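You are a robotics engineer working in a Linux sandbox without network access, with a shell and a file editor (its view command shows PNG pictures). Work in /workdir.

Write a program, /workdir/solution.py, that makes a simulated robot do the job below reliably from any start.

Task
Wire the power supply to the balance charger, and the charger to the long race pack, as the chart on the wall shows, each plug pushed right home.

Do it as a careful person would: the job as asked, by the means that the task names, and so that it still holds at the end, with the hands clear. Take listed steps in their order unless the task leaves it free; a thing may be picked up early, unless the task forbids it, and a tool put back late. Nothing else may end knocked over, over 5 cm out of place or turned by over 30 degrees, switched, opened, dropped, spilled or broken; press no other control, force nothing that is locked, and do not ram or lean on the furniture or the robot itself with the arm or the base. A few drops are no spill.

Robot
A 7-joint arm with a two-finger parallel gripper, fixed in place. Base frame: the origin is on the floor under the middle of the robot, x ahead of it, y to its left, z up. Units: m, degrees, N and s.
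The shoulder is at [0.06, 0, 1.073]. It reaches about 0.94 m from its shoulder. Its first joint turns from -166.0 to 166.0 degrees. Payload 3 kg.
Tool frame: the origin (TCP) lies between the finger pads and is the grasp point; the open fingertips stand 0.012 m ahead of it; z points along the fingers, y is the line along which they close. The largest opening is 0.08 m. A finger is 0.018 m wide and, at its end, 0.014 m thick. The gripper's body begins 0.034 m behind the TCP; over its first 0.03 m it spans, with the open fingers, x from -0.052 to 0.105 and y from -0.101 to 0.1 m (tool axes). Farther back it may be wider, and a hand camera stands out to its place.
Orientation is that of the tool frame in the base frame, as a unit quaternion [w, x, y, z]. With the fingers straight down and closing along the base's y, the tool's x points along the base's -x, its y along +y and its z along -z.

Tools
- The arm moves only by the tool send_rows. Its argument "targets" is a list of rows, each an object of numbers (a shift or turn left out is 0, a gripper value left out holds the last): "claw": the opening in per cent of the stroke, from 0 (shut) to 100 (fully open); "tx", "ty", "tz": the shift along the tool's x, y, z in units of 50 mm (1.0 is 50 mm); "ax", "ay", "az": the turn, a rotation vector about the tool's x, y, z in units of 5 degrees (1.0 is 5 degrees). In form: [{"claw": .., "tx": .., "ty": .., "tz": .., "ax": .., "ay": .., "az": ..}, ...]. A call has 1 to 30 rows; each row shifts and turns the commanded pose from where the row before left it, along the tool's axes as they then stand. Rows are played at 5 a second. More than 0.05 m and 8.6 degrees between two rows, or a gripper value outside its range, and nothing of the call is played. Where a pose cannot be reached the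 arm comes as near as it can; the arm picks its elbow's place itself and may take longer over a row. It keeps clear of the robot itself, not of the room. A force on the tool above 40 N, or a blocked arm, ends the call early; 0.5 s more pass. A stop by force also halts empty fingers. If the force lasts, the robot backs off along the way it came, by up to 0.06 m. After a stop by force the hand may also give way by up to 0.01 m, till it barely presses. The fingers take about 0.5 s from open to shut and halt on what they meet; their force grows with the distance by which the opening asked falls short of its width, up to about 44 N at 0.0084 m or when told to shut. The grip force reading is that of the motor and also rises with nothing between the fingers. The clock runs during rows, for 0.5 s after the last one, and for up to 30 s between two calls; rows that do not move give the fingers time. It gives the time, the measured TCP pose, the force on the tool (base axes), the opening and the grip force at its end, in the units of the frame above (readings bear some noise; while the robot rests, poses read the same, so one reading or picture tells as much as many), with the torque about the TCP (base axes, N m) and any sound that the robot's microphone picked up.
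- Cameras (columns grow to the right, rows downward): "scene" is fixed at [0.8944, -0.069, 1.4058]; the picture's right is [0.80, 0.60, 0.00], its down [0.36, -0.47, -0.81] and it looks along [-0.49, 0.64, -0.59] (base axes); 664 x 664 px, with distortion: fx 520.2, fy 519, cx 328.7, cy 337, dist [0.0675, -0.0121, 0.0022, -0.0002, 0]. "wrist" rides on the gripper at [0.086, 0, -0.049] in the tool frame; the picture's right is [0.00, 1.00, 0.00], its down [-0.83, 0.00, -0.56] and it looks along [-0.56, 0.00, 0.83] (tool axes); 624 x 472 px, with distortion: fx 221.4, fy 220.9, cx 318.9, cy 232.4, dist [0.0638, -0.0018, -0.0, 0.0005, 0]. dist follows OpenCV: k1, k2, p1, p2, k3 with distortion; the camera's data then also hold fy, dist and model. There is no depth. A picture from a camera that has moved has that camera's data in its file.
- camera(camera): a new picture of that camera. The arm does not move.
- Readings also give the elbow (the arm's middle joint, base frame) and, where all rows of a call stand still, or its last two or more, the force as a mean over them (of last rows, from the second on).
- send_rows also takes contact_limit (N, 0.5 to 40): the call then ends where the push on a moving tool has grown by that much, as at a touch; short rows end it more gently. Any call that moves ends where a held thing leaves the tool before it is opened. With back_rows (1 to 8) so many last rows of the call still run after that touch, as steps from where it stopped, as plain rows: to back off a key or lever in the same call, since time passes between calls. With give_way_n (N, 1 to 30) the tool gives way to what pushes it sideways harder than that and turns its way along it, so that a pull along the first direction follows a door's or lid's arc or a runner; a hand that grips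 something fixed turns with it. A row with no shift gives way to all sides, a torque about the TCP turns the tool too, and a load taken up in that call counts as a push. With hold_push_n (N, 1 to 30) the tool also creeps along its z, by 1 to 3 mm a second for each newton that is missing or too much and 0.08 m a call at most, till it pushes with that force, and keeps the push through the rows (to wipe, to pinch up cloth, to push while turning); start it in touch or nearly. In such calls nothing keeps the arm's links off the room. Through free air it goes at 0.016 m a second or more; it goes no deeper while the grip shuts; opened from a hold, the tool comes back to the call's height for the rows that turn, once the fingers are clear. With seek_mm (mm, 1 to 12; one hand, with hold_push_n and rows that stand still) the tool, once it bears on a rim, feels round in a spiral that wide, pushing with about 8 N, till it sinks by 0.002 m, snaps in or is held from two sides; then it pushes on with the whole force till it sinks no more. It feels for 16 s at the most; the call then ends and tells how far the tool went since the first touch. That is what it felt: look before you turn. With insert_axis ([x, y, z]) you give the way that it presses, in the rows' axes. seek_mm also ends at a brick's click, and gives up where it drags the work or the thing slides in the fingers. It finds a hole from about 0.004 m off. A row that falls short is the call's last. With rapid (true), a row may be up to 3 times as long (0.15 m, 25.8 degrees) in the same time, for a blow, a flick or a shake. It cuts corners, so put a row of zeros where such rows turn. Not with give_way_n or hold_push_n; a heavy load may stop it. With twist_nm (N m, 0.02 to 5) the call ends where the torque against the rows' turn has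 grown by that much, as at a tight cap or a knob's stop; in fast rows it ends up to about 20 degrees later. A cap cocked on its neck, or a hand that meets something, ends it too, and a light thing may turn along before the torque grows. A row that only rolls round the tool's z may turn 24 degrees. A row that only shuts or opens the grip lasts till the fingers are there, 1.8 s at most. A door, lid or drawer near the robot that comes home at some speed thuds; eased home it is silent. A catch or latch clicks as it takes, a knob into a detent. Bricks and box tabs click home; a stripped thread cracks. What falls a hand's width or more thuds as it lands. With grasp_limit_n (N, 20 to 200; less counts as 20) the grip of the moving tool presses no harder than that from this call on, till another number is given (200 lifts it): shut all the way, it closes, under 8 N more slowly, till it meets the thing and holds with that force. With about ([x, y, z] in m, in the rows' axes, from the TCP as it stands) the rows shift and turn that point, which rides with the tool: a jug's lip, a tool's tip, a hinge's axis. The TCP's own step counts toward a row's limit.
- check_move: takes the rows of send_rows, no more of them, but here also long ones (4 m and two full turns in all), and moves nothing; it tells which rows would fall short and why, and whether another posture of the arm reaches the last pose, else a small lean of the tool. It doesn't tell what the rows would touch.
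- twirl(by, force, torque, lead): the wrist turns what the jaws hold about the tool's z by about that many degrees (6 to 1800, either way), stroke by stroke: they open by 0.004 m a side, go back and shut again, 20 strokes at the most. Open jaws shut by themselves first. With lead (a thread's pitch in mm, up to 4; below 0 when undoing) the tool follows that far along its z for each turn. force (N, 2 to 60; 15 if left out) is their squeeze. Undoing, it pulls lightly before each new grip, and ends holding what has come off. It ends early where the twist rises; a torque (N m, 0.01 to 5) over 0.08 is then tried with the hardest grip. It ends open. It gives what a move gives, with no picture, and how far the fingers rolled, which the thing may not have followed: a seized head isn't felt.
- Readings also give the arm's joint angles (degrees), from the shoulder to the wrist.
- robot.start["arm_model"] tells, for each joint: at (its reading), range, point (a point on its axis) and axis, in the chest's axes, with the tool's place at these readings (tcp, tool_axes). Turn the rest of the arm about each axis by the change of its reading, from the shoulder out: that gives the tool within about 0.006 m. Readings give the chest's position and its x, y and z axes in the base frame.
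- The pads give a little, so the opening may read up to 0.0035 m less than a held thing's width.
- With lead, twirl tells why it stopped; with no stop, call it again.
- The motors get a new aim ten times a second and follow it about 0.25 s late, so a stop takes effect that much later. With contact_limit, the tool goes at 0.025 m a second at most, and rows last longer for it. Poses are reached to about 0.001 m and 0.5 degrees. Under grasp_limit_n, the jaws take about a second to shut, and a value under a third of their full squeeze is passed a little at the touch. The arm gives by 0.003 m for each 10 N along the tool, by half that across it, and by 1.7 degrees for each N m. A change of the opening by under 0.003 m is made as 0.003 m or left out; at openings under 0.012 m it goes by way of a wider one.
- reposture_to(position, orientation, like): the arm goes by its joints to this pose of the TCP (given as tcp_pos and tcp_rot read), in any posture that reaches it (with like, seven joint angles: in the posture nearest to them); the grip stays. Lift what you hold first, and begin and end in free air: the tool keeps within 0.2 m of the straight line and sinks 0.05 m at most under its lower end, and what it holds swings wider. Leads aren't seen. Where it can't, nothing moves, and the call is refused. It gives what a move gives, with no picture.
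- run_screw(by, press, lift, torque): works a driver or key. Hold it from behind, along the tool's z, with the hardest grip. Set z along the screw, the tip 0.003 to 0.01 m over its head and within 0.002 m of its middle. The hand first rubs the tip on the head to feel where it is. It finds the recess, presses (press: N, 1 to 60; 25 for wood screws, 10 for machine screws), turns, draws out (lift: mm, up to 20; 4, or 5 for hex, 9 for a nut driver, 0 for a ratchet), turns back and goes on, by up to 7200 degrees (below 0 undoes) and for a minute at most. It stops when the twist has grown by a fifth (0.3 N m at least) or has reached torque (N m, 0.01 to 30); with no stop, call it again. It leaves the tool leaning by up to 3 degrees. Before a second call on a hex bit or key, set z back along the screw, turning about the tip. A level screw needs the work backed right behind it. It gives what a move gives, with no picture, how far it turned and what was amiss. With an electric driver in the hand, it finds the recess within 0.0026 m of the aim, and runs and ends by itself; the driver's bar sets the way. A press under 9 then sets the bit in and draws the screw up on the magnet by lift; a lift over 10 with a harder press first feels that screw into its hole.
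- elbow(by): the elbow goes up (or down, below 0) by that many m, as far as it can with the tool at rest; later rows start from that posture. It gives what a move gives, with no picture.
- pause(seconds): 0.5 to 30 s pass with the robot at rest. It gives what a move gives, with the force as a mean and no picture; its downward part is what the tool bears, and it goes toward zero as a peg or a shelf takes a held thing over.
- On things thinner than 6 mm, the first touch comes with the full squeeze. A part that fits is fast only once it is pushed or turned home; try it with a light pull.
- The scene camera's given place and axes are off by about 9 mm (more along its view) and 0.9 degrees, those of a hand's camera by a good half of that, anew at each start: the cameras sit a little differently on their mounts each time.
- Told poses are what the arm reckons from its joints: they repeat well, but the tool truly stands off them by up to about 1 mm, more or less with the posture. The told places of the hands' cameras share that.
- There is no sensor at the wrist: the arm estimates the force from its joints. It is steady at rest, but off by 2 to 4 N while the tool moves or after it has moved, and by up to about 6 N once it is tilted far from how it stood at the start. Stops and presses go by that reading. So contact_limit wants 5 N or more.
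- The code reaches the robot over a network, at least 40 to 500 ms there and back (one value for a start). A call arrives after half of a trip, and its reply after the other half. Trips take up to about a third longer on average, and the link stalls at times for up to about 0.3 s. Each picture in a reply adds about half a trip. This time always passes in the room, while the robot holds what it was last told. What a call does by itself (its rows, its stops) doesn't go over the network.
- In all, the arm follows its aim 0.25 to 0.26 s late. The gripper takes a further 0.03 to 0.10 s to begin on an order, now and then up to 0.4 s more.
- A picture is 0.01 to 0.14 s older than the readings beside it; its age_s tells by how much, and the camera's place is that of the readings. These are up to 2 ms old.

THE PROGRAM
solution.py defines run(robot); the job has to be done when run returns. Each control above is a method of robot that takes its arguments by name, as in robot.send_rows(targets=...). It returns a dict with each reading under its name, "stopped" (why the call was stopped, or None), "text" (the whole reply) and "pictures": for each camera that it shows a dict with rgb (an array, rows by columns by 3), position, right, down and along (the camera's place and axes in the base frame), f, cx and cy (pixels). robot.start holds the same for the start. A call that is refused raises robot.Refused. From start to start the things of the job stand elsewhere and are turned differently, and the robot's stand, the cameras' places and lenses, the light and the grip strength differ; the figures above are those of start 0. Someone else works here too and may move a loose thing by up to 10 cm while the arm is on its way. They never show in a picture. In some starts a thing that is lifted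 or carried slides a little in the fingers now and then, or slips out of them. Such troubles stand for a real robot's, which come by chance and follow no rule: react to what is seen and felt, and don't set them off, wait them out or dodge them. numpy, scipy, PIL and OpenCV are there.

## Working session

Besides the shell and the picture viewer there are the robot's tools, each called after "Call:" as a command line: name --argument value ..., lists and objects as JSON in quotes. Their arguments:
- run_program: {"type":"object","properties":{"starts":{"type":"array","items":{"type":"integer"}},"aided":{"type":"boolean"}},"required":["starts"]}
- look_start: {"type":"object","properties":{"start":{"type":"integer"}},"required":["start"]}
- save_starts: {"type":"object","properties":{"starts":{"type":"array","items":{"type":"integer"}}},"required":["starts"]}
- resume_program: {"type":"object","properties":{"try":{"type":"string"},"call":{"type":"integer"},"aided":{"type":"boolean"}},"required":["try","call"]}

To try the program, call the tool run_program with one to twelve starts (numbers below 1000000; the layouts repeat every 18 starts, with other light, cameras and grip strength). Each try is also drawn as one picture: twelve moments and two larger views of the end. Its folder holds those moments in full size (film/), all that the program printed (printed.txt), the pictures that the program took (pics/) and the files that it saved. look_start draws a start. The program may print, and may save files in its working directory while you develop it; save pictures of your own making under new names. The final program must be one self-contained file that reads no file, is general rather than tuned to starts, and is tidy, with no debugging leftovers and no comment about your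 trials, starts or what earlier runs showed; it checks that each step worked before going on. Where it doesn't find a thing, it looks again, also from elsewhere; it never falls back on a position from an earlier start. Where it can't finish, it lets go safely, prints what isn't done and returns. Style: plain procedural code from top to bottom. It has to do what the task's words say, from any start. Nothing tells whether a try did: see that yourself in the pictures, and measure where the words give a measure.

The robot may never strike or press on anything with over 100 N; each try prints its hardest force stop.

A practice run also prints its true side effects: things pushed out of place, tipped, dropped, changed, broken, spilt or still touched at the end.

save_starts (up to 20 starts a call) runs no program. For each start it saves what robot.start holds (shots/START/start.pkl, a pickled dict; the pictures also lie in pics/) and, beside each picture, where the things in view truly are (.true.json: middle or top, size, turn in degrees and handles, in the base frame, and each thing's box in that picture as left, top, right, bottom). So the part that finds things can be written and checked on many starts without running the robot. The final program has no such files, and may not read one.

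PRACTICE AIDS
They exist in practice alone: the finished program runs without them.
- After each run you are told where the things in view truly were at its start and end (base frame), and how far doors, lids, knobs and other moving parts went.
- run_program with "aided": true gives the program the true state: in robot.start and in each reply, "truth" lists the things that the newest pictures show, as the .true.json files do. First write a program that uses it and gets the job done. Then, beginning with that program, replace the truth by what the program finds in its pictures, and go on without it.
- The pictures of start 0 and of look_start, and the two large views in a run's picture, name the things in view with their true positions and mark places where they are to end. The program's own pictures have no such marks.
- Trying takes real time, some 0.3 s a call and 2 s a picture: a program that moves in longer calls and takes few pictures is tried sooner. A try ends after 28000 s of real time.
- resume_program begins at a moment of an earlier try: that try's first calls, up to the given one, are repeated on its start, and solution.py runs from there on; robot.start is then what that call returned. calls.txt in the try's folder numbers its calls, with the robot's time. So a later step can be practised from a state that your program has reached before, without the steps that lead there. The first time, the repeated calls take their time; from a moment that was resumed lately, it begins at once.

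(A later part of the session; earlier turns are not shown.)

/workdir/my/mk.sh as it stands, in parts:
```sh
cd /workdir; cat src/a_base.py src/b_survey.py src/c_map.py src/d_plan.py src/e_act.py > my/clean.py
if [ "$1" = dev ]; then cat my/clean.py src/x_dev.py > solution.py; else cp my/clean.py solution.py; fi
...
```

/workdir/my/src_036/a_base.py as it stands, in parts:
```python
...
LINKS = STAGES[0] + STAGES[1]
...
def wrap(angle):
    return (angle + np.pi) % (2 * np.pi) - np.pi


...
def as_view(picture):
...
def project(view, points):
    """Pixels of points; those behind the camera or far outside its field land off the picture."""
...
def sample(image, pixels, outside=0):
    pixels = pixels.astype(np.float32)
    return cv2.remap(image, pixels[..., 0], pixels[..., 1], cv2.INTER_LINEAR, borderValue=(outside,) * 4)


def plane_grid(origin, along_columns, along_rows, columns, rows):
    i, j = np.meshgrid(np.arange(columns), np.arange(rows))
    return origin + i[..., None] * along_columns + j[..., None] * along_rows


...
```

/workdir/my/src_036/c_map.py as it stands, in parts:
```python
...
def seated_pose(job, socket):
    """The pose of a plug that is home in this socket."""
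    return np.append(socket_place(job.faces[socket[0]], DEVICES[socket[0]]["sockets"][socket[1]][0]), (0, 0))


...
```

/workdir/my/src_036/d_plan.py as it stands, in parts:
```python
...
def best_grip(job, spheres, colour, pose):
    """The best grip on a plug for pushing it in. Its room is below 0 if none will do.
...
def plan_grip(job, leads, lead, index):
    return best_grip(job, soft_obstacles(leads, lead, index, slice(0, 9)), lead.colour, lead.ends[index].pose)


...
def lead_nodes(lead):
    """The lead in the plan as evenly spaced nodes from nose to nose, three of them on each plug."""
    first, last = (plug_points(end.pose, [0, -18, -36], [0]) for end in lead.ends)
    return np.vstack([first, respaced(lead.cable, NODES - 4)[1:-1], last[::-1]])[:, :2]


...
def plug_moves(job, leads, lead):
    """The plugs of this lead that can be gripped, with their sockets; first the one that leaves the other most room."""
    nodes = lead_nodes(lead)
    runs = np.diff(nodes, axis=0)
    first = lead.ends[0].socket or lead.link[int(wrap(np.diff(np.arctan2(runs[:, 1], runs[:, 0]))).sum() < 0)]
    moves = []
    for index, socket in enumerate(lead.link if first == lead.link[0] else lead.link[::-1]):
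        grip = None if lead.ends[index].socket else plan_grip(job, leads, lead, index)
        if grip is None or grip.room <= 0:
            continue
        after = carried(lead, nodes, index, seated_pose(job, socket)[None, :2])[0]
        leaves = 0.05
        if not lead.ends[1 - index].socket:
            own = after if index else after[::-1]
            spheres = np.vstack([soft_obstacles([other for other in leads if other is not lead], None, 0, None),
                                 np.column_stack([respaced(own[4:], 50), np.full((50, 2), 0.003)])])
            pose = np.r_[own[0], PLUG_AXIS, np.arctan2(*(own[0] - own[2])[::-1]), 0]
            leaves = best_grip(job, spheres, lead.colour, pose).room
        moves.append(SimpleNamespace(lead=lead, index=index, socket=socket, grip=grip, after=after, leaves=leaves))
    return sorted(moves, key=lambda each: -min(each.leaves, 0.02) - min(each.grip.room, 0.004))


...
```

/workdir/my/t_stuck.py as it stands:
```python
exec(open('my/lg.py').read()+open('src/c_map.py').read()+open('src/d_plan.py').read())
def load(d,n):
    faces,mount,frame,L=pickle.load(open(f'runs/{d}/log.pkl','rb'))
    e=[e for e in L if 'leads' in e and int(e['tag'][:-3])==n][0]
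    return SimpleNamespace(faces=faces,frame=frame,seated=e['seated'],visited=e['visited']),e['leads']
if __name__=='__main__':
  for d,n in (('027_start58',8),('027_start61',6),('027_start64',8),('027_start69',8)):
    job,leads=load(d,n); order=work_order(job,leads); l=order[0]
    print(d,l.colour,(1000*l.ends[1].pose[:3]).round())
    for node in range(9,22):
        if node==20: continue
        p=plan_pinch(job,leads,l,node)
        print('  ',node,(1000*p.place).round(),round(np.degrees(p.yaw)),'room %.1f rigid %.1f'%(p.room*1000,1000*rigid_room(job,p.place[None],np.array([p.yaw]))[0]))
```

View /workdir/my/z.png

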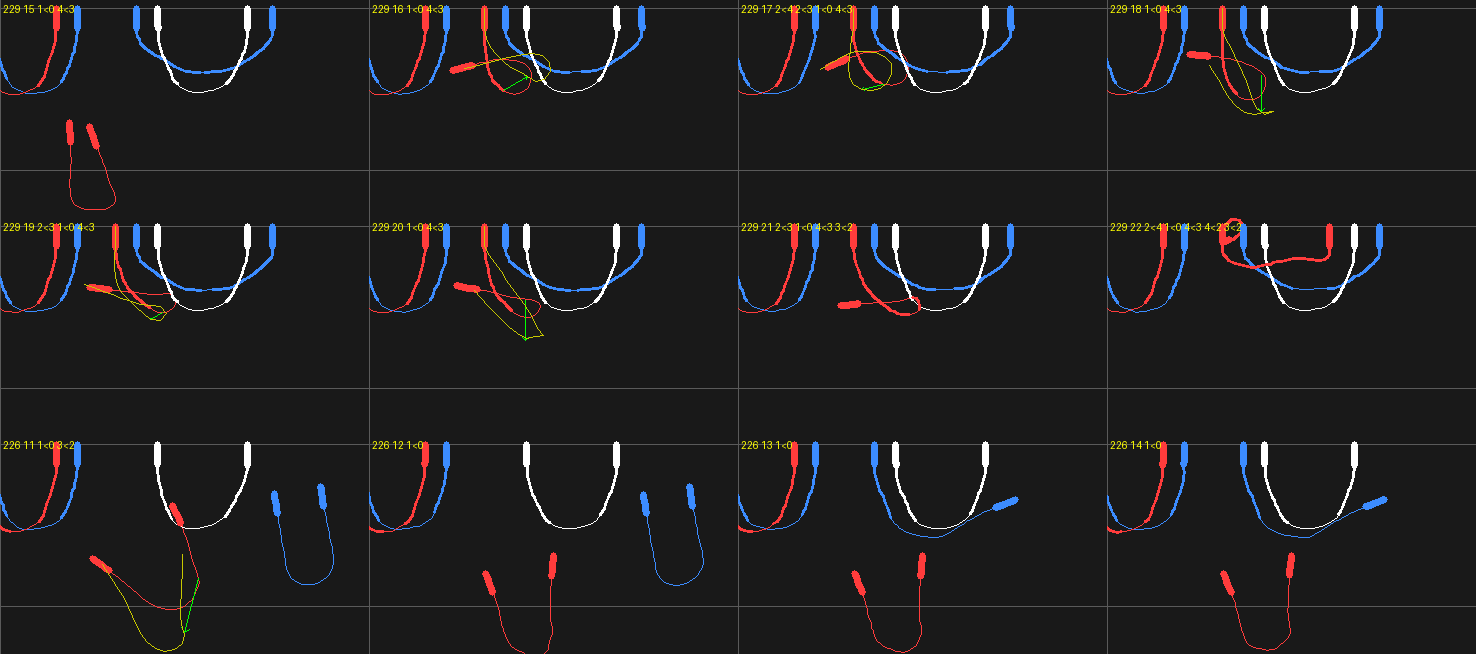

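```bash
cd /workdir; sed -n '/^MAP 15/,/^MAP 16/p' runs/036_start229/dev.txt | cut -c1-160; python3 - <<'EOF'
import cv2,glob,numpy as np,os
F=sorted(glob.glob('runs/036_start229/pics/*wrist.png'),key=lambda f:int(os.path.basename(f).split('_')[0]))[-9:]
cv2.imwrite('my/z.png',np.hstack([cv2.imread(F[i])[:340,60:560] for i in (3,4,5)]))
EOF
```

```text
MAP 15 t1082 real26 r0:8 r2:14 b1:11<0 b4:12<3 w3:11 min0.60 
  order r2 ready True ['-204,-24,6,3,0 room5 leaves37 skew0', '-211,-59,6,21,0 room8 leaves37 skew0']
  take True dz0.6 t1103 p-222,-24,15 tilt7.9 w10.8 F-1,-2,1 j-53,4 
  inhand 0.0 8.5 w10.8 
    press True t1126 p-10,-107,51 tilt2.9 w10.8 F-1,-0,-0 j-24,30 row 3: it sank and bears again, or
  R2 ('charger', 'OUT +')
MAP 16 t1154 real23 r0:8 r2:8 b1:11<0 b4:11<3 w3:11 min0.60 
```

View /workdir/my/z.png

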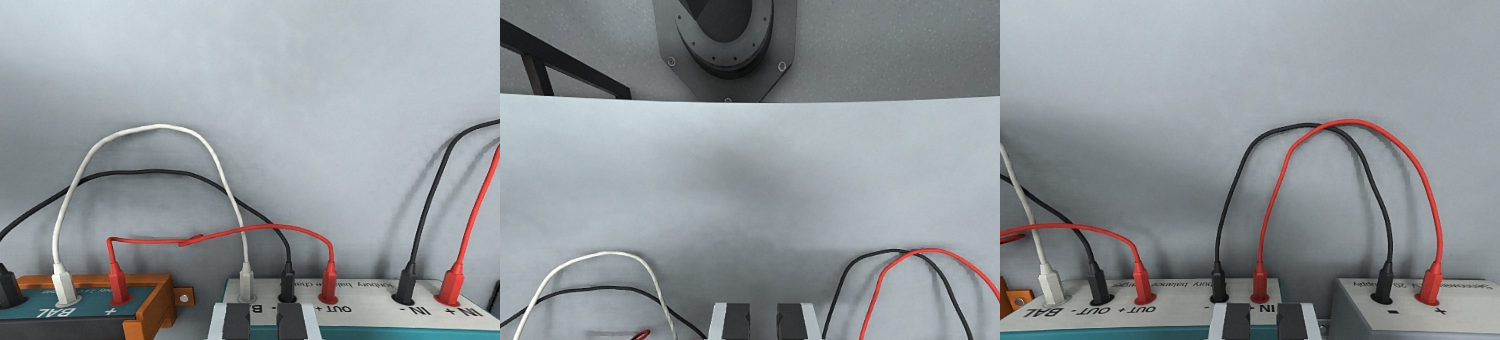

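```bash
cd /workdir; cat > my/t_first.py <<'EOF'
exec(open('my/t_stuck.py').read().split("if __name__")[0])
R=[]
for f in sorted(glob.glob('runs/02[678]*/log.pkl')+glob.glob('runs/03[1-9]*/log.pkl')):
    d=f.split('/')[1]
    try: faces,mount,frame,L=pickle.load(open(f,'rb'))
    except Exception as e: continue
    M=[e for e in L if 'leads' in e]
    for e,n in zip(M,M[1:]):
        new=n['seated']-e['seated']
        if len(new)!=1: continue
        s=new.pop(); link=next(l for l in LINKS if s in l)
        if not e['seated'].isdisjoint(link): continue
        job=SimpleNamespace(faces=faces,frame=frame,seated=e['seated'],visited=[],drags=0); leads=e['leads']
        lead=next(l for l in leads if l.link==link); mv=plug_moves(job,leads,lead)
        def feat(m):
            own=m.after if m.index else m.after[::-1]; sg=1 if m.socket==link[1] else -1
            return round(1000*sg*(own[1,1]-seated_pose(job,m.socket)[1])), round(1000*m.leaves), round(np.degrees(sg*np.arctan2(*(own[0]-own[2])[::-1])))
        ch=[m for m in mv if m.socket==s]; alt=[m for m in mv if m.socket!=s]
        if not ch: continue
        job.seated=n['seated']; l2=next(l for l in n['leads'] if l.link==link); nd=lead_nodes(l2); sg=1 if s==link[1] else -1
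        g=plan_grip(job,n['leads'],l2,1); runs=np.diff(nd,axis=0); turn=np.degrees(wrap(np.diff(np.arctan2(runs[:,1],runs[:,0]))).sum())
        R.append((feat(ch[0]),alt and feat(alt[0]),round(1000*sg*(nd[-2,1]-nd[0,1])),round(-sg*turn),round(1000*g.room),d+':'+e['tag'][:-3]))
pickle.dump(R,open('my/first.pkl','wb'))
R.sort(key=lambda r:r[0][0])
print(len(R))
for r in R[:26]: print(*r)
a=np.array([(r[0][0],r[4]) for r in R])
for lo,hi in ((-200,20),(20,50),(50,80),(80,120),(120,160),(160,400)):
    k=(a[:,0]>=lo)&(a[:,0]<hi); print(lo,hi,k.sum(),(a[k,1]<=0).sum())
print([r for r in R[26:] if r[4]<=0])
EOF
python3 my/t_first.py
```

```text
259
(-53, 37, -137) (259, 37, 125) -39 285 -4 036_start229:15
(6, 24, 3) (146, -12, 33) 38 150 9 026_start50:9
(31, 8, -43) (194, -30, 115) 83 110 8 026_start36:5
(31, 7, -56) (193, -4, 112) 84 110 12 027_start54:8
(34, 37, 96) [] -40 211 1 026_start41:11
(34, 10, -21) (288, 2, 82) 36 177 27 032_start114:13
(36, 8, -34) (226, 1, 70) 69 157 -4 035_start112:13
(36, 9, -36) (226, 2, 70) 69 157 -5 036_start220:12
(37, 19, -19) (245, -15, 50) 36 176 27 028_start78:18
(41, 37, 93) (260, 10, 98) 55 88 34 026_start48:12
(41, 11, -30) (226, 2, 70) 73 157 -5 032_start130:13
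(43, 37, 70) (211, 1, 76) 59 90 34 027_start66:21
(43, 26, -24) (267, 9, 99) 77 128 3 036_start228:13
(49, 21, -60) (117, 37, 91) 16 218 7 032_start127:16
(51, 20, -23) (264, 9, 113) 82 125 4 032_start120:13
(55, 29, -3) (225, 19, 66) 78 148 8 028_start69:12
(59, 33, -4) (217, 14, 61) 70 155 12 026_start43:6
(59, 33, -5) (217, 15, 60) 69 154 11 028_start61:9
(59, 12, -29) (141, 8, 45) 70 177 13 032_start120:4
(59, 34, -6) (217, 15, 60) 70 155 13 036_start223:6
(66, 28, 25) (213, 14, 43) 58 160 27 026_start41:6
(66, 28, 25) (213, 14, 43) 58 160 18 028_start77:14
(66, 29, 24) (213, 14, 43) 58 161 28 035_start203:6
(74, 13, 7) (163, 8, 29) 74 180 8 035_start212:2
(77, 23, -9) (155, 18, 49) 80 172 18 032_start117:1
(77, 23, -6) (155, 20, 48) 80 171 18 035_start117:1
-200 20 2 1
20 50 12 3
50 80 16 0
80 120 45 0
120 160 36 0
160 400 148 5
[((202, 35, 83), (-11, 11, -75), 122, 146, 0, '035_start200:8'), ((221, 3, 51), (10, -6, -36), 217, 130, -1, '026_start47:3'), ((221, 3, 50), (10, -6, -35), 218, 131, 0, '036_start227:3'), ((245, -7, 63), (131, -30, 99), 217, 126, -2, '028_start78:13'), ((314, 1, 96), (7, -30, 131), 236, 103, -12, '026_start43:15')]
```

```bash
cd /workdir; python3 - <<'EOF'
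s=open('src/d_plan.py').read()
old='''            leaves = best_grip(job, spheres, lead.colour, pose).room
'''
new='''            beside = (own[1, 1] - seated_pose(job, socket)[1]) * (1 if socket == lead.link[1] else -1)
            leaves = min(best_grip(job, spheres, lead.colour, pose).room, beside / 2)
'''
assert old in s; s=s.replace(old,new)
old='''    """The plugs of this lead that can be gripped, with their sockets; first the one that leaves the other most room."""
'''
new='''    """The plugs of this lead that can be gripped, with their sockets; first the one that leaves the other most room.

    The other plug has none if it is left on the wrong side of the first, for the lead would then curl.
    """
'''
assert old in s; s=s.replace(old,new)
open('src/d_plan.py','w').write(s)
EOF
sh my/mk.sh dev; awk 'length>120' my/clean.py
```

```text
(no output)
```

Call:
run_program --starts '[229,247,265,238,241,243,244,250,251,239]'

```text
start 229: the program ran to its end; ended at 1287 s after 576 calls; force stops 1, the hardest at 40 N; side effects: none; picture: runs/037_start229/film.png
truly, at the start (base frame, m): red charging lead middle [-0.032, 0.522, 0.751]; red lead plug middle [0.026, 0.62, 0.755], turned -52.0 degrees; red lead plug middle [0.077, 0.554, 0.755], turned -52.0 degrees; black charging lead middle [0.135, 0.51, 0.753]; black lead plug middle [0.181, 0.609, 0.755], turned -46.0 degrees; black lead plug middle [0.239, 0.562, 0.755], turned -45.0 degrees; red charging lead middle [0.156, 0.504, 0.753]; red lead plug middle [0.223, 0.6, 0.755], turned -57.0 degrees; red lead plug middle [0.264, 0.526, 0.755], turned -52.0 degrees; white charging lead middle [0.29, 0.352, 0.753]; white lead plug middle [0.302, 0.462, 0.755], turned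 -29.0 degrees; white lead plug middle [0.376, 0.422, 0.755], turned -29.0 degrees; black charging lead middle [0.299, 0.259, 0.753]; black lead plug middle [0.39, 0.328, 0.755], turned -73.0 degrees; black lead plug middle [0.411, 0.247, 0.755], turned -75.0 degrees
truly, at the end (base frame, m): red charging lead middle [0.181, 0.575, 0.774]; red lead plug middle [0.197, 0.699, 0.792], turned -45.0 degrees; red lead plug middle [0.305, 0.591, 0.792], turned -45.0 degrees; black charging lead middle [0.209, 0.548, 0.771]; black lead plug middle [0.225, 0.671, 0.792], turned -45.0 degrees; black lead plug middle [0.332, 0.564, 0.792], turned -45.0 degrees; red charging lead middle [0.381, 0.383, 0.772]; red lead plug middle [0.38, 0.516, 0.792], turned -45.0 degrees; red lead plug middle [0.515, 0.381, 0.792], turned -45.0 degrees; white charging lead middle [0.421, 0.337, 0.771]; white lead plug middle [0.432, 0.46, 0.792], turned -45.0 degrees; white lead plug middle [0.545, 0.347, 0.792], turned -45.0 degrees; black charging lead middle [0.436, 0.346, 0.776]; black lead plug middle [0.407, 0.489, 0.792], turned -45.0 degrees; black lead plug middle [0.579, 0.317, 0.792], turned -45.0 degrees
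All five leads are plugged in as the chart shows.

start 247: the program ran to its end; ended at 1354 s after 629 calls; force stops 1, the hardest at 40 N; side effects: none; picture: runs/037_start247/film.png
truly, at the start (base frame, m): red charging lead middle [-0.032, 0.522, 0.751]; red lead plug middle [0.026, 0.62, 0.755], turned -52.0 degrees; red lead plug middle [0.077, 0.554, 0.755], turned -52.0 degrees; black charging lead middle [0.135, 0.51, 0.753]; black lead plug middle [0.181, 0.609, 0.755], turned -46.0 degrees; black lead plug middle [0.239, 0.562, 0.755], turned -45.0 degrees; red charging lead middle [0.156, 0.504, 0.753]; red lead plug middle [0.223, 0.6, 0.755], turned -57.0 degrees; red lead plug middle [0.264, 0.526, 0.755], turned -52.0 degrees; white charging lead middle [0.29, 0.352, 0.753]; white lead plug middle [0.302, 0.462, 0.755], turned -29.0 degrees; white lead plug middle [0.376, 0.422, 0.755], turned -29.0 degrees; black charging lead middle [0.299, 0.259, 0.753]; black lead plug middle [0.39, 0.328, 0.755], turned -73.0 degrees; black lead plug middle [0.411, 0.247, 0.755], turned -75.0 degrees
truly, at the end (base frame, m): red charging lead middle [0.18, 0.576, 0.773]; red lead plug middle [0.197, 0.699, 0.792], turned -45.0 degrees; red lead plug middle [0.305, 0.591, 0.792], turned -45.0 degrees; black charging lead middle [0.208, 0.549, 0.771]; black lead plug middle [0.225, 0.671, 0.792], turned -45.0 degrees; black lead plug middle [0.332, 0.564, 0.792], turned -45.0 degrees; red charging lead middle [0.381, 0.382, 0.775]; red lead plug middle [0.38, 0.516, 0.792], turned -45.0 degrees; red lead plug middle [0.515, 0.381, 0.792], turned -45.0 degrees; white charging lead middle [0.421, 0.337, 0.772]; white lead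 plug middle [0.432, 0.46, 0.792], turned -45.0 degrees; white lead plug middle [0.545, 0.347, 0.792], turned -45.0 degrees; black charging lead middle [0.436, 0.346, 0.776]; black lead plug middle [0.407, 0.489, 0.792], turned -45.0 degrees; black lead plug middle [0.579, 0.317, 0.792], turned -45.0 degrees
All five leads are plugged in as the chart shows.

start 265: the program ran to its end; ended at 1065 s after 526 calls; force stops 1, the hardest at 40 N; side effects: none; picture: runs/037_start265/film.png
truly, at the start (base frame, m): red charging lead middle [-0.032, 0.522, 0.751]; red lead plug middle [0.026, 0.62, 0.755], turned -52.0 degrees; red lead plug middle [0.077, 0.554, 0.755], turned -52.0 degrees; black charging lead middle [0.135, 0.51, 0.753]; black lead plug middle [0.181, 0.609, 0.755], turned -46.0 degrees; black lead plug middle [0.239, 0.562, 0.755], turned -45.0 degrees; red charging lead middle [0.156, 0.504, 0.753]; red lead plug middle [0.223, 0.6, 0.755], turned -57.0 degrees; red lead plug middle [0.264, 0.526, 0.755], turned -52.0 degrees; white charging lead middle [0.29, 0.352, 0.753]; white lead plug middle [0.302, 0.462, 0.755], turned -29.0 degrees; white lead plug middle [0.376, 0.422, 0.755], turned -29.0 degrees; black charging lead middle [0.299, 0.259, 0.753]; black lead plug middle [0.39, 0.328, 0.755], turned -73.0 degrees; black lead plug middle [0.411, 0.247, 0.755], turned -75.0 degrees
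truly, at the end (base frame, m): red charging lead middle [0.181, 0.576, 0.772]; red lead plug middle [0.197, 0.699, 0.792], turned -45.0 degrees; red lead plug middle [0.305, 0.591, 0.792], turned -45.0 degrees; black charging lead middle [0.213, 0.545, 0.772]; black lead plug middle [0.225, 0.671, 0.792], turned -45.0 degrees; black lead plug middle [0.332, 0.564, 0.792], turned -45.0 degrees; red charging lead middle [0.381, 0.382, 0.774]; red lead plug middle [0.38, 0.516, 0.792], turned -45.0 degrees; red lead plug middle [0.515, 0.381, 0.792], turned -45.0 degrees; white charging lead middle [0.422, 0.336, 0.772]; white lead plug middle [0.432, 0.46, 0.792], turned -45.0 degrees; white lead plug middle [0.545, 0.347, 0.792], turned -45.0 degrees; black charging lead middle [0.436, 0.346, 0.775]; black lead plug middle [0.407, 0.489, 0.792], turned -45.0 degrees; black lead plug middle [0.579, 0.317, 0.792], turned -45.0 degrees
All five leads are plugged in as the chart shows.

start 238: the program ran to its end; ended at 920 s after 496 calls; force stops 1, the hardest at 40 N; side effects: none; picture: runs/037_start238/film.png
truly, at the start (base frame, m): red charging lead middle [0.416, 0.511, 0.753]; red lead plug middle [0.516, 0.566, 0.755], turned -83.0 degrees; red lead plug middle [0.526, 0.482, 0.755], turned -83.0 degrees; black charging lead middle [0.438, 0.408, 0.753]; black lead plug middle [0.55, 0.388, 0.755], turned -122.0 degrees; black lead plug middle [0.506, 0.316, 0.755], turned -122.0 degrees; red charging lead middle [0.388, 0.17, 0.753]; red lead plug middle [0.484, 0.232, 0.755], turned -79.0 degrees; red lead plug middle [0.5, 0.149, 0.755], turned -79.0 degrees; white charging lead middle [0.379, 0.066, 0.753]; white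 lead plug middle [0.474, 0.112, 0.755], turned -90.0 degrees; white lead plug middle [0.489, 0.028, 0.755], turned -87.0 degrees; black charging lead middle [0.37, 0.044, 0.753]; black lead plug middle [0.483, 0.062, 0.755], turned -102.0 degrees; black lead plug middle [0.463, -0.02, 0.755], turned -103.0 degrees; teal club t-shirt middle [0.462, -0.393, 0.798], its own corners (two of the hem, then the upper outer ends) [[0.471, -0.487, 0.757], [0.443, -0.383, 0.756], [0.592, -0.473, 0.766], [0.403, -0.462, 0.755]], the middle of its top edge [0.495, -0.282, 0.758], 12% lying open
truly, at the end (base frame, m): red charging lead middle [0.485, 0.378, 0.773]; red lead plug middle [0.583, 0.455, 0.792], turned -90.0 degrees; red lead plug middle [0.583, 0.302, 0.792], turned -90.0 degrees; black charging lead middle [0.485, 0.341, 0.771]; black lead plug middle [0.583, 0.415, 0.792], turned -90.0 degrees; black lead plug middle [0.583, 0.264, 0.792], turned -90.0 degrees; red charging lead middle [0.49, 0.099, 0.775]; red lead plug middle [0.583, 0.196, 0.792], turned -90.0 degrees; red lead plug middle [0.583, 0.005, 0.792], turned -90.0 degrees; white charging lead middle [0.486, 0.04, 0.771]; white lead plug middle [0.58, 0.12, 0.792], turned -90.0 degrees; white lead plug middle [0.58, -0.04, 0.792], turned -90.0 degrees; black charging lead middle [0.503, 0.037, 0.775]; black lead plug middle [0.583, 0.158, 0.792], turned -90.0 degrees; black lead plug middle [0.583, -0.085, 0.792], turned -90.0 degrees
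All five leads are plugged in as the chart shows.

start 241: the program ran to its end; ended at 788 s after 412 calls; force stops 0; side effects: none; picture: runs/037_start241/film.png
truly, at the start (base frame, m): red charging lead middle [0.126, 0.64, 0.753]; red lead plug middle [0.151, 0.752, 0.755], turned -34.0 degrees; red lead plug middle [0.22, 0.704, 0.755], turned -34.0 degrees; black charging lead middle [0.219, 0.514, 0.753]; black lead plug middle [0.274, 0.614, 0.755], turned -50.0 degrees; black lead plug middle [0.327, 0.549, 0.755], turned -50.0 degrees; red charging lead middle [0.357, 0.381, 0.753]; red lead plug middle [0.388, 0.491, 0.755], turned -37.0 degrees; red lead plug middle [0.455, 0.44, 0.755], turned -37.0 degrees; white charging lead middle [0.549, 0.295, 0.753]; white lead plug middle [0.561, 0.399, 0.755], turned -30.0 degrees; white lead plug middle [0.634, 0.357, 0.755], turned -30.0 degrees; black charging lead middle [0.398, 0.26, 0.752]; black lead plug middle [0.481, 0.338, 0.755], turned -69.0 degrees; black lead plug middle [0.512, 0.259, 0.755], turned -69.0 degrees
truly, at the end (base frame, m): red charging lead middle [0.287, 0.611, 0.773]; red lead plug middle [0.303, 0.734, 0.792], turned -45.0 degrees; red lead plug middle [0.411, 0.626, 0.792], turned -45.0 degrees; black charging lead middle [0.315, 0.583, 0.772]; black lead plug middle [0.331, 0.706, 0.792], turned -45.0 degrees; black lead plug middle [0.438, 0.599, 0.792], turned -45.0 degrees; red charging lead middle [0.488, 0.418, 0.771]; red lead plug middle [0.486, 0.551, 0.792], turned -45.0 degrees; red lead plug middle [0.621, 0.416, 0.792], turned -45.0 degrees; white charging lead middle [0.529, 0.374, 0.776]; white lead plug middle [0.538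, 0.495, 0.792], turned -45.0 degrees; white lead plug middle [0.651, 0.382, 0.792], turned -45.0 degrees; black charging lead middle [0.542, 0.381, 0.777]; black lead plug middle [0.513, 0.524, 0.792], turned -45.0 degrees; black lead plug middle [0.685, 0.353, 0.792], turned -45.0 degrees
All five leads are plugged in as the chart shows.

start 243: the program ran to its end; ended at 1150 s after 550 calls; force stops 2, the hardest at 40 N; side effects: none; picture: runs/037_start243/film.png
truly, at the start (base frame, m): red charging lead middle [0.112, 0.545, 0.753]; red lead plug middle [0.142, 0.655, 0.755], turned -37.0 degrees; red lead plug middle [0.209, 0.604, 0.755], turned -37.0 degrees; black charging lead middle [0.241, 0.451, 0.753]; black lead plug middle [0.255, 0.564, 0.755], turned -29.0 degrees; black lead plug middle [0.329, 0.524, 0.755], turned -29.0 degrees; red charging lead middle [0.441, 0.3, 0.753]; red lead plug middle [0.479, 0.406, 0.755], turned -39.0 degrees; red lead plug middle [0.544, 0.353, 0.755], turned -39.0 degrees; white charging lead middle [0.465, 0.29, 0.753]; white lead plug middle [0.515, 0.389, 0.755], turned -49.0 degrees; white lead plug middle [0.57, 0.326, 0.755], turned -49.0 degrees; black charging lead middle [0.402, 0.182, 0.752]; black lead plug middle [0.485, 0.261, 0.755], turned -68.0 degrees; black lead plug middle [0.516, 0.182, 0.755], turned -68.0 degrees; teal club t-shirt middle [0.817, -0.022, 0.798], its own corners (two of the hem, then the upper outer ends) [[0.889, -0.083, 0.757], [0.796, -0.028, 0.756], [0.965, 0.013, 0.766], [0.824, -0.113, 0.755]], the middle of its top edge [0.762, 0.08, 0.758], 12% lying open
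truly, at the end (base frame, m): red charging lead middle [0.287, 0.54, 0.773]; red lead plug middle [0.303, 0.664, 0.792], turned -45.0 degrees; red lead plug middle [0.411, 0.555, 0.792], turned -45.0 degrees; black charging lead middle [0.315, 0.512, 0.772]; black lead plug middle [0.331, 0.635, 0.792], turned -45.0 degrees; black lead plug middle [0.438, 0.529, 0.792], turned -45.0 degrees; red charging lead middle [0.485, 0.349, 0.773]; red lead plug middle [0.486, 0.48, 0.792], turned -45.0 degrees; red lead plug middle [0.621, 0.345, 0.792], turned -45.0 degrees; white charging lead middle [0.526, 0.302, 0.772]; white lead plug middle [0.538, 0.425, 0.792], turned -45.0 degrees; white lead plug middle [0.651, 0.312, 0.792], turned -45.0 degrees; black charging lead middle [0.54, 0.31, 0.781]; black lead plug middle [0.513, 0.454, 0.792], turned -45.0 degrees; black lead plug middle [0.685, 0.282, 0.792], turned -45.0 degrees
All five leads are plugged in as the chart shows.

start 244: the program ran to its end; ended at 28 s after 18 calls; force stops 0; side effects: none; picture: runs/037_start244/film.png
truly, at the start (base frame, m): red charging lead middle [0.065, 0.674, 0.753]; red lead plug middle [0.07, 0.787, 0.755], turned -24.0 degrees; red lead plug middle [0.147, 0.753, 0.755], turned -24.0 degrees; black charging lead middle [0.187, 0.588, 0.753]; black lead plug middle [0.231, 0.693, 0.755], turned -44.0 degrees; black lead plug middle [0.291, 0.634, 0.755], turned -44.0 degrees; red charging lead middle [0.226, 0.442, 0.754]; red lead plug middle [0.268, 0.552, 0.755], turned -39.0 degrees; red lead plug middle [0.317, 0.496, 0.755], turned -36.0 degrees; white charging lead middle [0.276, 0.375, 0.753]; white lead plug middle [0.344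, 0.452, 0.755], turned -64.0 degrees; white lead plug middle [0.39, 0.392, 0.755], turned -63.0 degrees; black charging lead middle [0.492, 0.212, 0.753]; black lead plug middle [0.519, 0.323, 0.755], turned -35.0 degrees; black lead plug middle [0.588, 0.274, 0.755], turned -35.0 degrees
truly, at the end (base frame, m): red charging lead middle [0.065, 0.674, 0.753]; red lead plug middle [0.07, 0.787, 0.755], turned -24.0 degrees; red lead plug middle [0.147, 0.753, 0.755], turned -24.0 degrees; black charging lead middle [0.187, 0.588, 0.753]; black lead plug middle [0.231, 0.693, 0.755], turned -44.0 degrees; black lead plug middle [0.291, 0.634, 0.755], turned -44.0 degrees; red charging lead middle [0.226, 0.442, 0.754]; red lead plug middle [0.268, 0.552, 0.755], turned -39.0 degrees; red lead plug middle [0.317, 0.496, 0.755], turned -36.0 degrees; white charging lead middle [0.276, 0.375, 0.753]; white lead plug middle [0.344, 0.452, 0.755], turned -64.0 degrees; white lead plug middle [0.39, 0.392, 0.755], turned -63.0 degrees; black charging lead middle [0.492, 0.212, 0.753]; black lead plug middle [0.519, 0.323, 0.755], turned -35.0 degrees; black lead plug middle [0.588, 0.274, 0.755], turned -35.0 degrees
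Not finished: the charger was not found. Sockets without a plug: supply +, charger IN +, supply -, charger IN -, charger OUT +, pack +, charger BAL, pack BAL, charger OUT -, pack -.

start 250: the program ran to its end; ended at 1111 s after 574 calls; force stops 1, the hardest at 40 N; side effects: none; picture: runs/037_start250/film.png
truly, at the start (base frame, m): red charging lead middle [0.064, 0.621, 0.752]; red lead plug middle [0.155, 0.69, 0.755], turned -75.0 degrees; red lead plug middle [0.177, 0.609, 0.755], turned -75.0 degrees; black charging lead middle [0.301, 0.573, 0.753]; black lead plug middle [0.3, 0.687, 0.755], turned -21.0 degrees; black lead plug middle [0.378, 0.657, 0.755], turned -21.0 degrees; red charging lead middle [0.327, 0.468, 0.753]; red lead plug middle [0.392, 0.561, 0.755], turned -57.0 degrees; red lead plug middle [0.438, 0.491, 0.755], turned -56.0 degrees; white charging lead middle [0.322, 0.359, 0.753]; white lead plug middle [0.371, 0.459, 0.756], turned -50.0 degrees; white lead plug middle [0.428, 0.392, 0.755], turned -50.0 degrees; black charging lead middle [0.371, 0.261, 0.75]; black lead plug middle [0.469, 0.318, 0.755], turned -81.0 degrees; black lead plug middle [0.482, 0.235, 0.755], turned -81.0 degrees; teal club t-shirt middle [0.817, 0.049, 0.798], its own corners (two of the hem, then the upper outer ends) [[0.889, -0.012, 0.757], [0.796, 0.043, 0.756], [0.965, 0.084, 0.766], [0.824, -0.042, 0.755]], the middle of its top edge [0.762, 0.15, 0.758], 12% lying open
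truly, at the end (base frame, m): red charging lead middle [0.287, 0.611, 0.772]; red lead plug middle [0.303, 0.734, 0.792], turned -45.0 degrees; red lead plug middle [0.411, 0.626, 0.792], turned -45.0 degrees; black charging lead middle [0.314, 0.583, 0.773]; black lead plug middle [0.331, 0.706, 0.792], turned -45.0 degrees; black lead plug middle [0.438, 0.599, 0.792], turned -45.0 degrees; red charging lead middle [0.486, 0.418, 0.775]; red lead plug middle [0.486, 0.551, 0.792], turned -45.0 degrees; red lead plug middle [0.621, 0.416, 0.792], turned -45.0 degrees; white charging lead middle [0.528, 0.372, 0.771]; white lead plug middle [0.538, 0.495, 0.792], turned -45.0 degrees; white lead plug middle [0.651, 0.382, 0.792], turned -45.0 degrees; black charging lead middle [0.542, 0.381, 0.776]; black lead plug middle [0.513, 0.524, 0.792], turned -45.0 degrees; black lead plug middle [0.685, 0.353, 0.792], turned -45.0 degrees
All five leads are plugged in as the chart shows.

start 251: the program ran to its end; ended at 1087 s after 547 calls; force stops 0; side effects: none; picture: runs/037_start251/film.png
truly, at the start (base frame, m): red charging lead middle [0.041, 0.658, 0.753]; red lead plug middle [0.095, 0.758, 0.755], turned -50.0 degrees; red lead plug middle [0.149, 0.694, 0.755], turned -50.0 degrees; black charging lead middle [0.203, 0.506, 0.753]; black lead plug middle [0.266, 0.602, 0.755], turned -56.0 degrees; black lead plug middle [0.313, 0.532, 0.755], turned -54.0 degrees; red charging lead middle [0.24, 0.453, 0.754]; red lead plug middle [0.277, 0.561, 0.755], turned -41.0 degrees; red lead plug middle [0.34, 0.505, 0.755], turned -41.0 degrees; white charging lead middle [0.376, 0.392, 0.753]; white lead plug middle [0.435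, 0.486, 0.755], turned -53.0 degrees; white lead plug middle [0.485, 0.418, 0.755], turned -55.0 degrees; black charging lead middle [0.427, 0.305, 0.753]; black lead plug middle [0.528, 0.358, 0.755], turned -85.0 degrees; black lead plug middle [0.536, 0.274, 0.755], turned -84.0 degrees
truly, at the end (base frame, m): red charging lead middle [0.181, 0.646, 0.771]; red lead plug middle [0.197, 0.77, 0.792], turned -45.0 degrees; red lead plug middle [0.305, 0.661, 0.792], turned -45.0 degrees; black charging lead middle [0.208, 0.618, 0.773]; black lead plug middle [0.225, 0.741, 0.792], turned -45.0 degrees; black lead plug middle [0.332, 0.635, 0.792], turned -45.0 degrees; red charging lead middle [0.38, 0.454, 0.776]; red lead plug middle [0.38, 0.587, 0.792], turned -45.0 degrees; red lead plug middle [0.515, 0.452, 0.792], turned -45.0 degrees; white charging lead middle [0.422, 0.407, 0.771]; white lead plug middle [0.432, 0.531, 0.792], turned -45.0 degrees; white lead plug middle [0.545, 0.418, 0.792], turned -45.0 degrees; black charging lead middle [0.435, 0.415, 0.78]; black lead plug middle [0.407, 0.56, 0.792], turned -45.0 degrees; black lead plug middle [0.579, 0.388, 0.792], turned -45.0 degrees
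All five leads are plugged in as the chart shows.

start 239: the program ran to its end; ended at 954 s after 467 calls; force stops 1, the hardest at 40 N; side effects: none; picture: runs/037_start239/film.png
truly, at the start (base frame, m): red charging lead middle [0.047, 0.565, 0.752]; red lead plug middle [0.102, 0.665, 0.755], turned -51.0 degrees; red lead plug middle [0.155, 0.6, 0.755], turned -51.0 degrees; black charging lead middle [0.156, 0.478, 0.752]; black lead plug middle [0.236, 0.559, 0.755], turned -66.0 degrees; black lead plug middle [0.27, 0.482, 0.755], turned -66.0 degrees; red charging lead middle [0.307, 0.386, 0.753]; red lead plug middle [0.38, 0.474, 0.755], turned -62.0 degrees; red lead plug middle [0.42, 0.4, 0.755], turned -62.0 degrees; white charging lead middle [0.425, 0.278, 0.755]; white lead plug middle [0.483, 0.361, 0.755], turned -48.0 degrees; white lead plug middle [0.539, 0.298, 0.755], turned -48.0 degrees; black charging lead middle [0.415, 0.169, 0.752]; black lead plug middle [0.41, 0.283, 0.755], turned -19.0 degrees; black lead plug middle [0.49, 0.255, 0.755], turned -19.0 degrees
truly, at the end (base frame, m): red charging lead middle [0.251, 0.575, 0.774]; red lead plug middle [0.268, 0.699, 0.792], turned -45.0 degrees; red lead plug middle [0.376, 0.591, 0.792], turned -45.0 degrees; black charging lead middle [0.279, 0.549, 0.772]; black lead plug middle [0.296, 0.671, 0.792], turned -45.0 degrees; black lead plug middle [0.403, 0.564, 0.792], turned -45.0 degrees; red charging lead middle [0.452, 0.383, 0.772]; red lead plug middle [0.451, 0.516, 0.792], turned -45.0 degrees; red lead plug middle [0.586, 0.381, 0.792], turned -45.0 degrees; white charging lead middle [0.486, 0.347, 0.773]; white lead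 plug middle [0.502, 0.46, 0.792], turned -44.0 degrees; white lead plug middle [0.615, 0.347, 0.792], turned -45.0 degrees; black charging lead middle [0.504, 0.346, 0.781]; black lead plug middle [0.478, 0.489, 0.792], turned -45.0 degrees; black lead plug middle [0.649, 0.317, 0.792], turned -45.0 degrees
All five leads are plugged in as the chart shows.
```

```bash
cd /workdir; for d in runs/037_*; do echo ${d:14} $(grep '^END' $d/dev.txt | cut -d' ' -f4-); done; ls runs/037_start244/pics | grep png | tr '\n' ' '; python3 - <<'EOF'
import cv2,glob,numpy as np,os
F=sorted(glob.glob('runs/037_start244/pics/*.png'))
S=[cv2.resize(cv2.imread(f),(472,472)) for f in F if 'scene' in f][:3]; W=[cv2.resize(cv2.imread(f),(472,357)) for f in F if 'wrist' in f][:3]
cv2.imwrite('my/z.png',np.vstack([np.hstack(S),np.hstack(W)]))
EOF
```

```text
229 dr2 dr2 B1 dr2 B1 R0 R0 dw3 B4 B4 dr2 dw3 R2 R2 dw3 UNTWIST W3 W3
238 B1 B1 R0 R0 dr2 dw3 UNTWIST dw3 B4 B4 W3 W3 R2 dr2 UNTWIST R2
239 B1 B1 R0 R0 dw3 R2 R2 db4 W3 W3 B4 db4 B4
241 B1 B1 R0 R0 dw3 R2 R2 B4 B4 W3 W3
243 B1 B1 R0 R0 dr2 dw3 dw3 dw3 R2 - - R2 W3 db4 db4 W3 B4 B4
244
247 dr2 dr2 db1 B1 dr2 dr2 B1 R0 dr2 R0 dw3 B4 B4 dr2 dw3 UNTWIST W3 W3 R2 R2
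250 db1 db1 R0 R0 db1 dr2 db4 dr2 B1 B1 B4 B4 W3 dw3 W3 R2 R2
251 dw3 db4 dr2 db1 R0 R0 dr2 B1 db1 B1 W3 W3 R2 R2 B4 B4
265 dr2 dr2 B1 dr2 tr2 B1 R0 R0 dw3 B4 B4 W3 W3 - - - R2 R2
000_scene.png 000_wrist.png 002_scene.png 003_wrist.png 005_scene.png 006_wrist.png 008_scene.png 009_wrist.png 011_scene.png 012_wrist.png 014_scene.png 015_wrist.png 018_scene.png 019_wrist.png 
```

View /workdir/my/z.png

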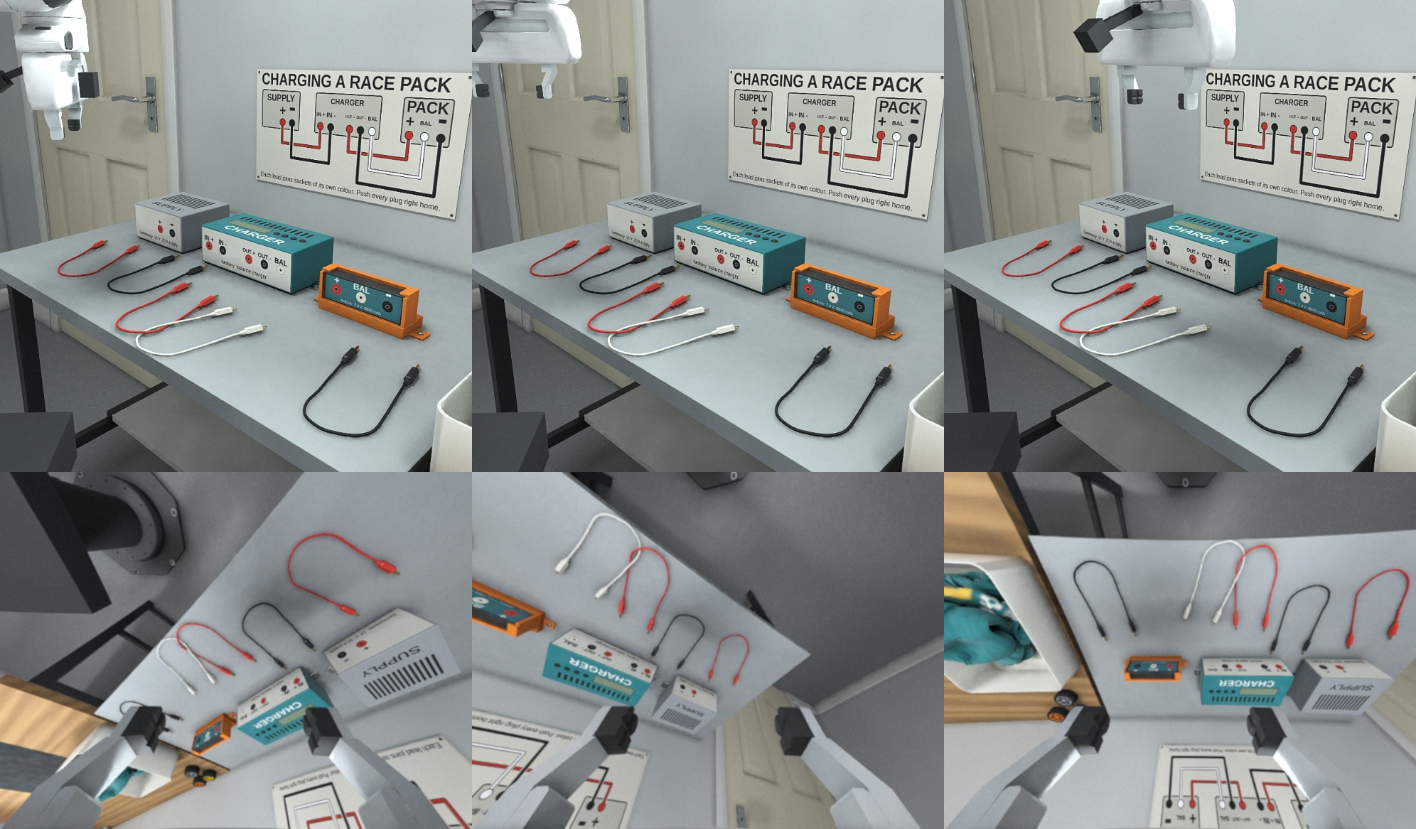

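```bash
cd /workdir; cat > my/t_sp4.py <<'EOF'
import pickle,time,glob,re,json,os
exec(open('src/a_base.py').read()+open('src/b_survey.py').read())
def pic(f):
    p=json.load(open(f)); p['rgb']=cv2.imread(f[:-4]+'png')[...,::-1].copy(); return as_view(p)
ims=[]
for n in ('000_scene','003_wrist','006_wrist','009_wrist','012_wrist'):
    v=pic(f'runs/037_start244/pics/{n}.json'); cell=0.002
    grid=plane_grid(np.array([0.2,0.44,0.828]),np.array([cell,0,0]),np.array([0,cell,0]),180,180)
    im=sample(v.rgb,project(v,grid)); red,green,blue=np.moveaxis(im.astype(np.float32),-1,0)
    teal=(np.minimum(green,blue)-red>0.22*(green+red)+4)
    ims.append(np.vstack([im[::-1],np.dstack([teal[::-1]*255]*3).astype(np.uint8)])); print(n,v.position.round(2))
cv2.imwrite('my/z.png',cv2.resize(np.hstack(ims)[...,::-1],None,fx=1.6,fy=1.6))
EOF
python3 my/t_sp4.py
```

```text
000_scene [ 0.36 -0.35  1.16]
003_wrist [0.07 0.38 1.15]
006_wrist [0.28 0.27 1.15]
009_wrist [0.38 0.07 1.15]
012_wrist [0.28 0.27 1.15]
```

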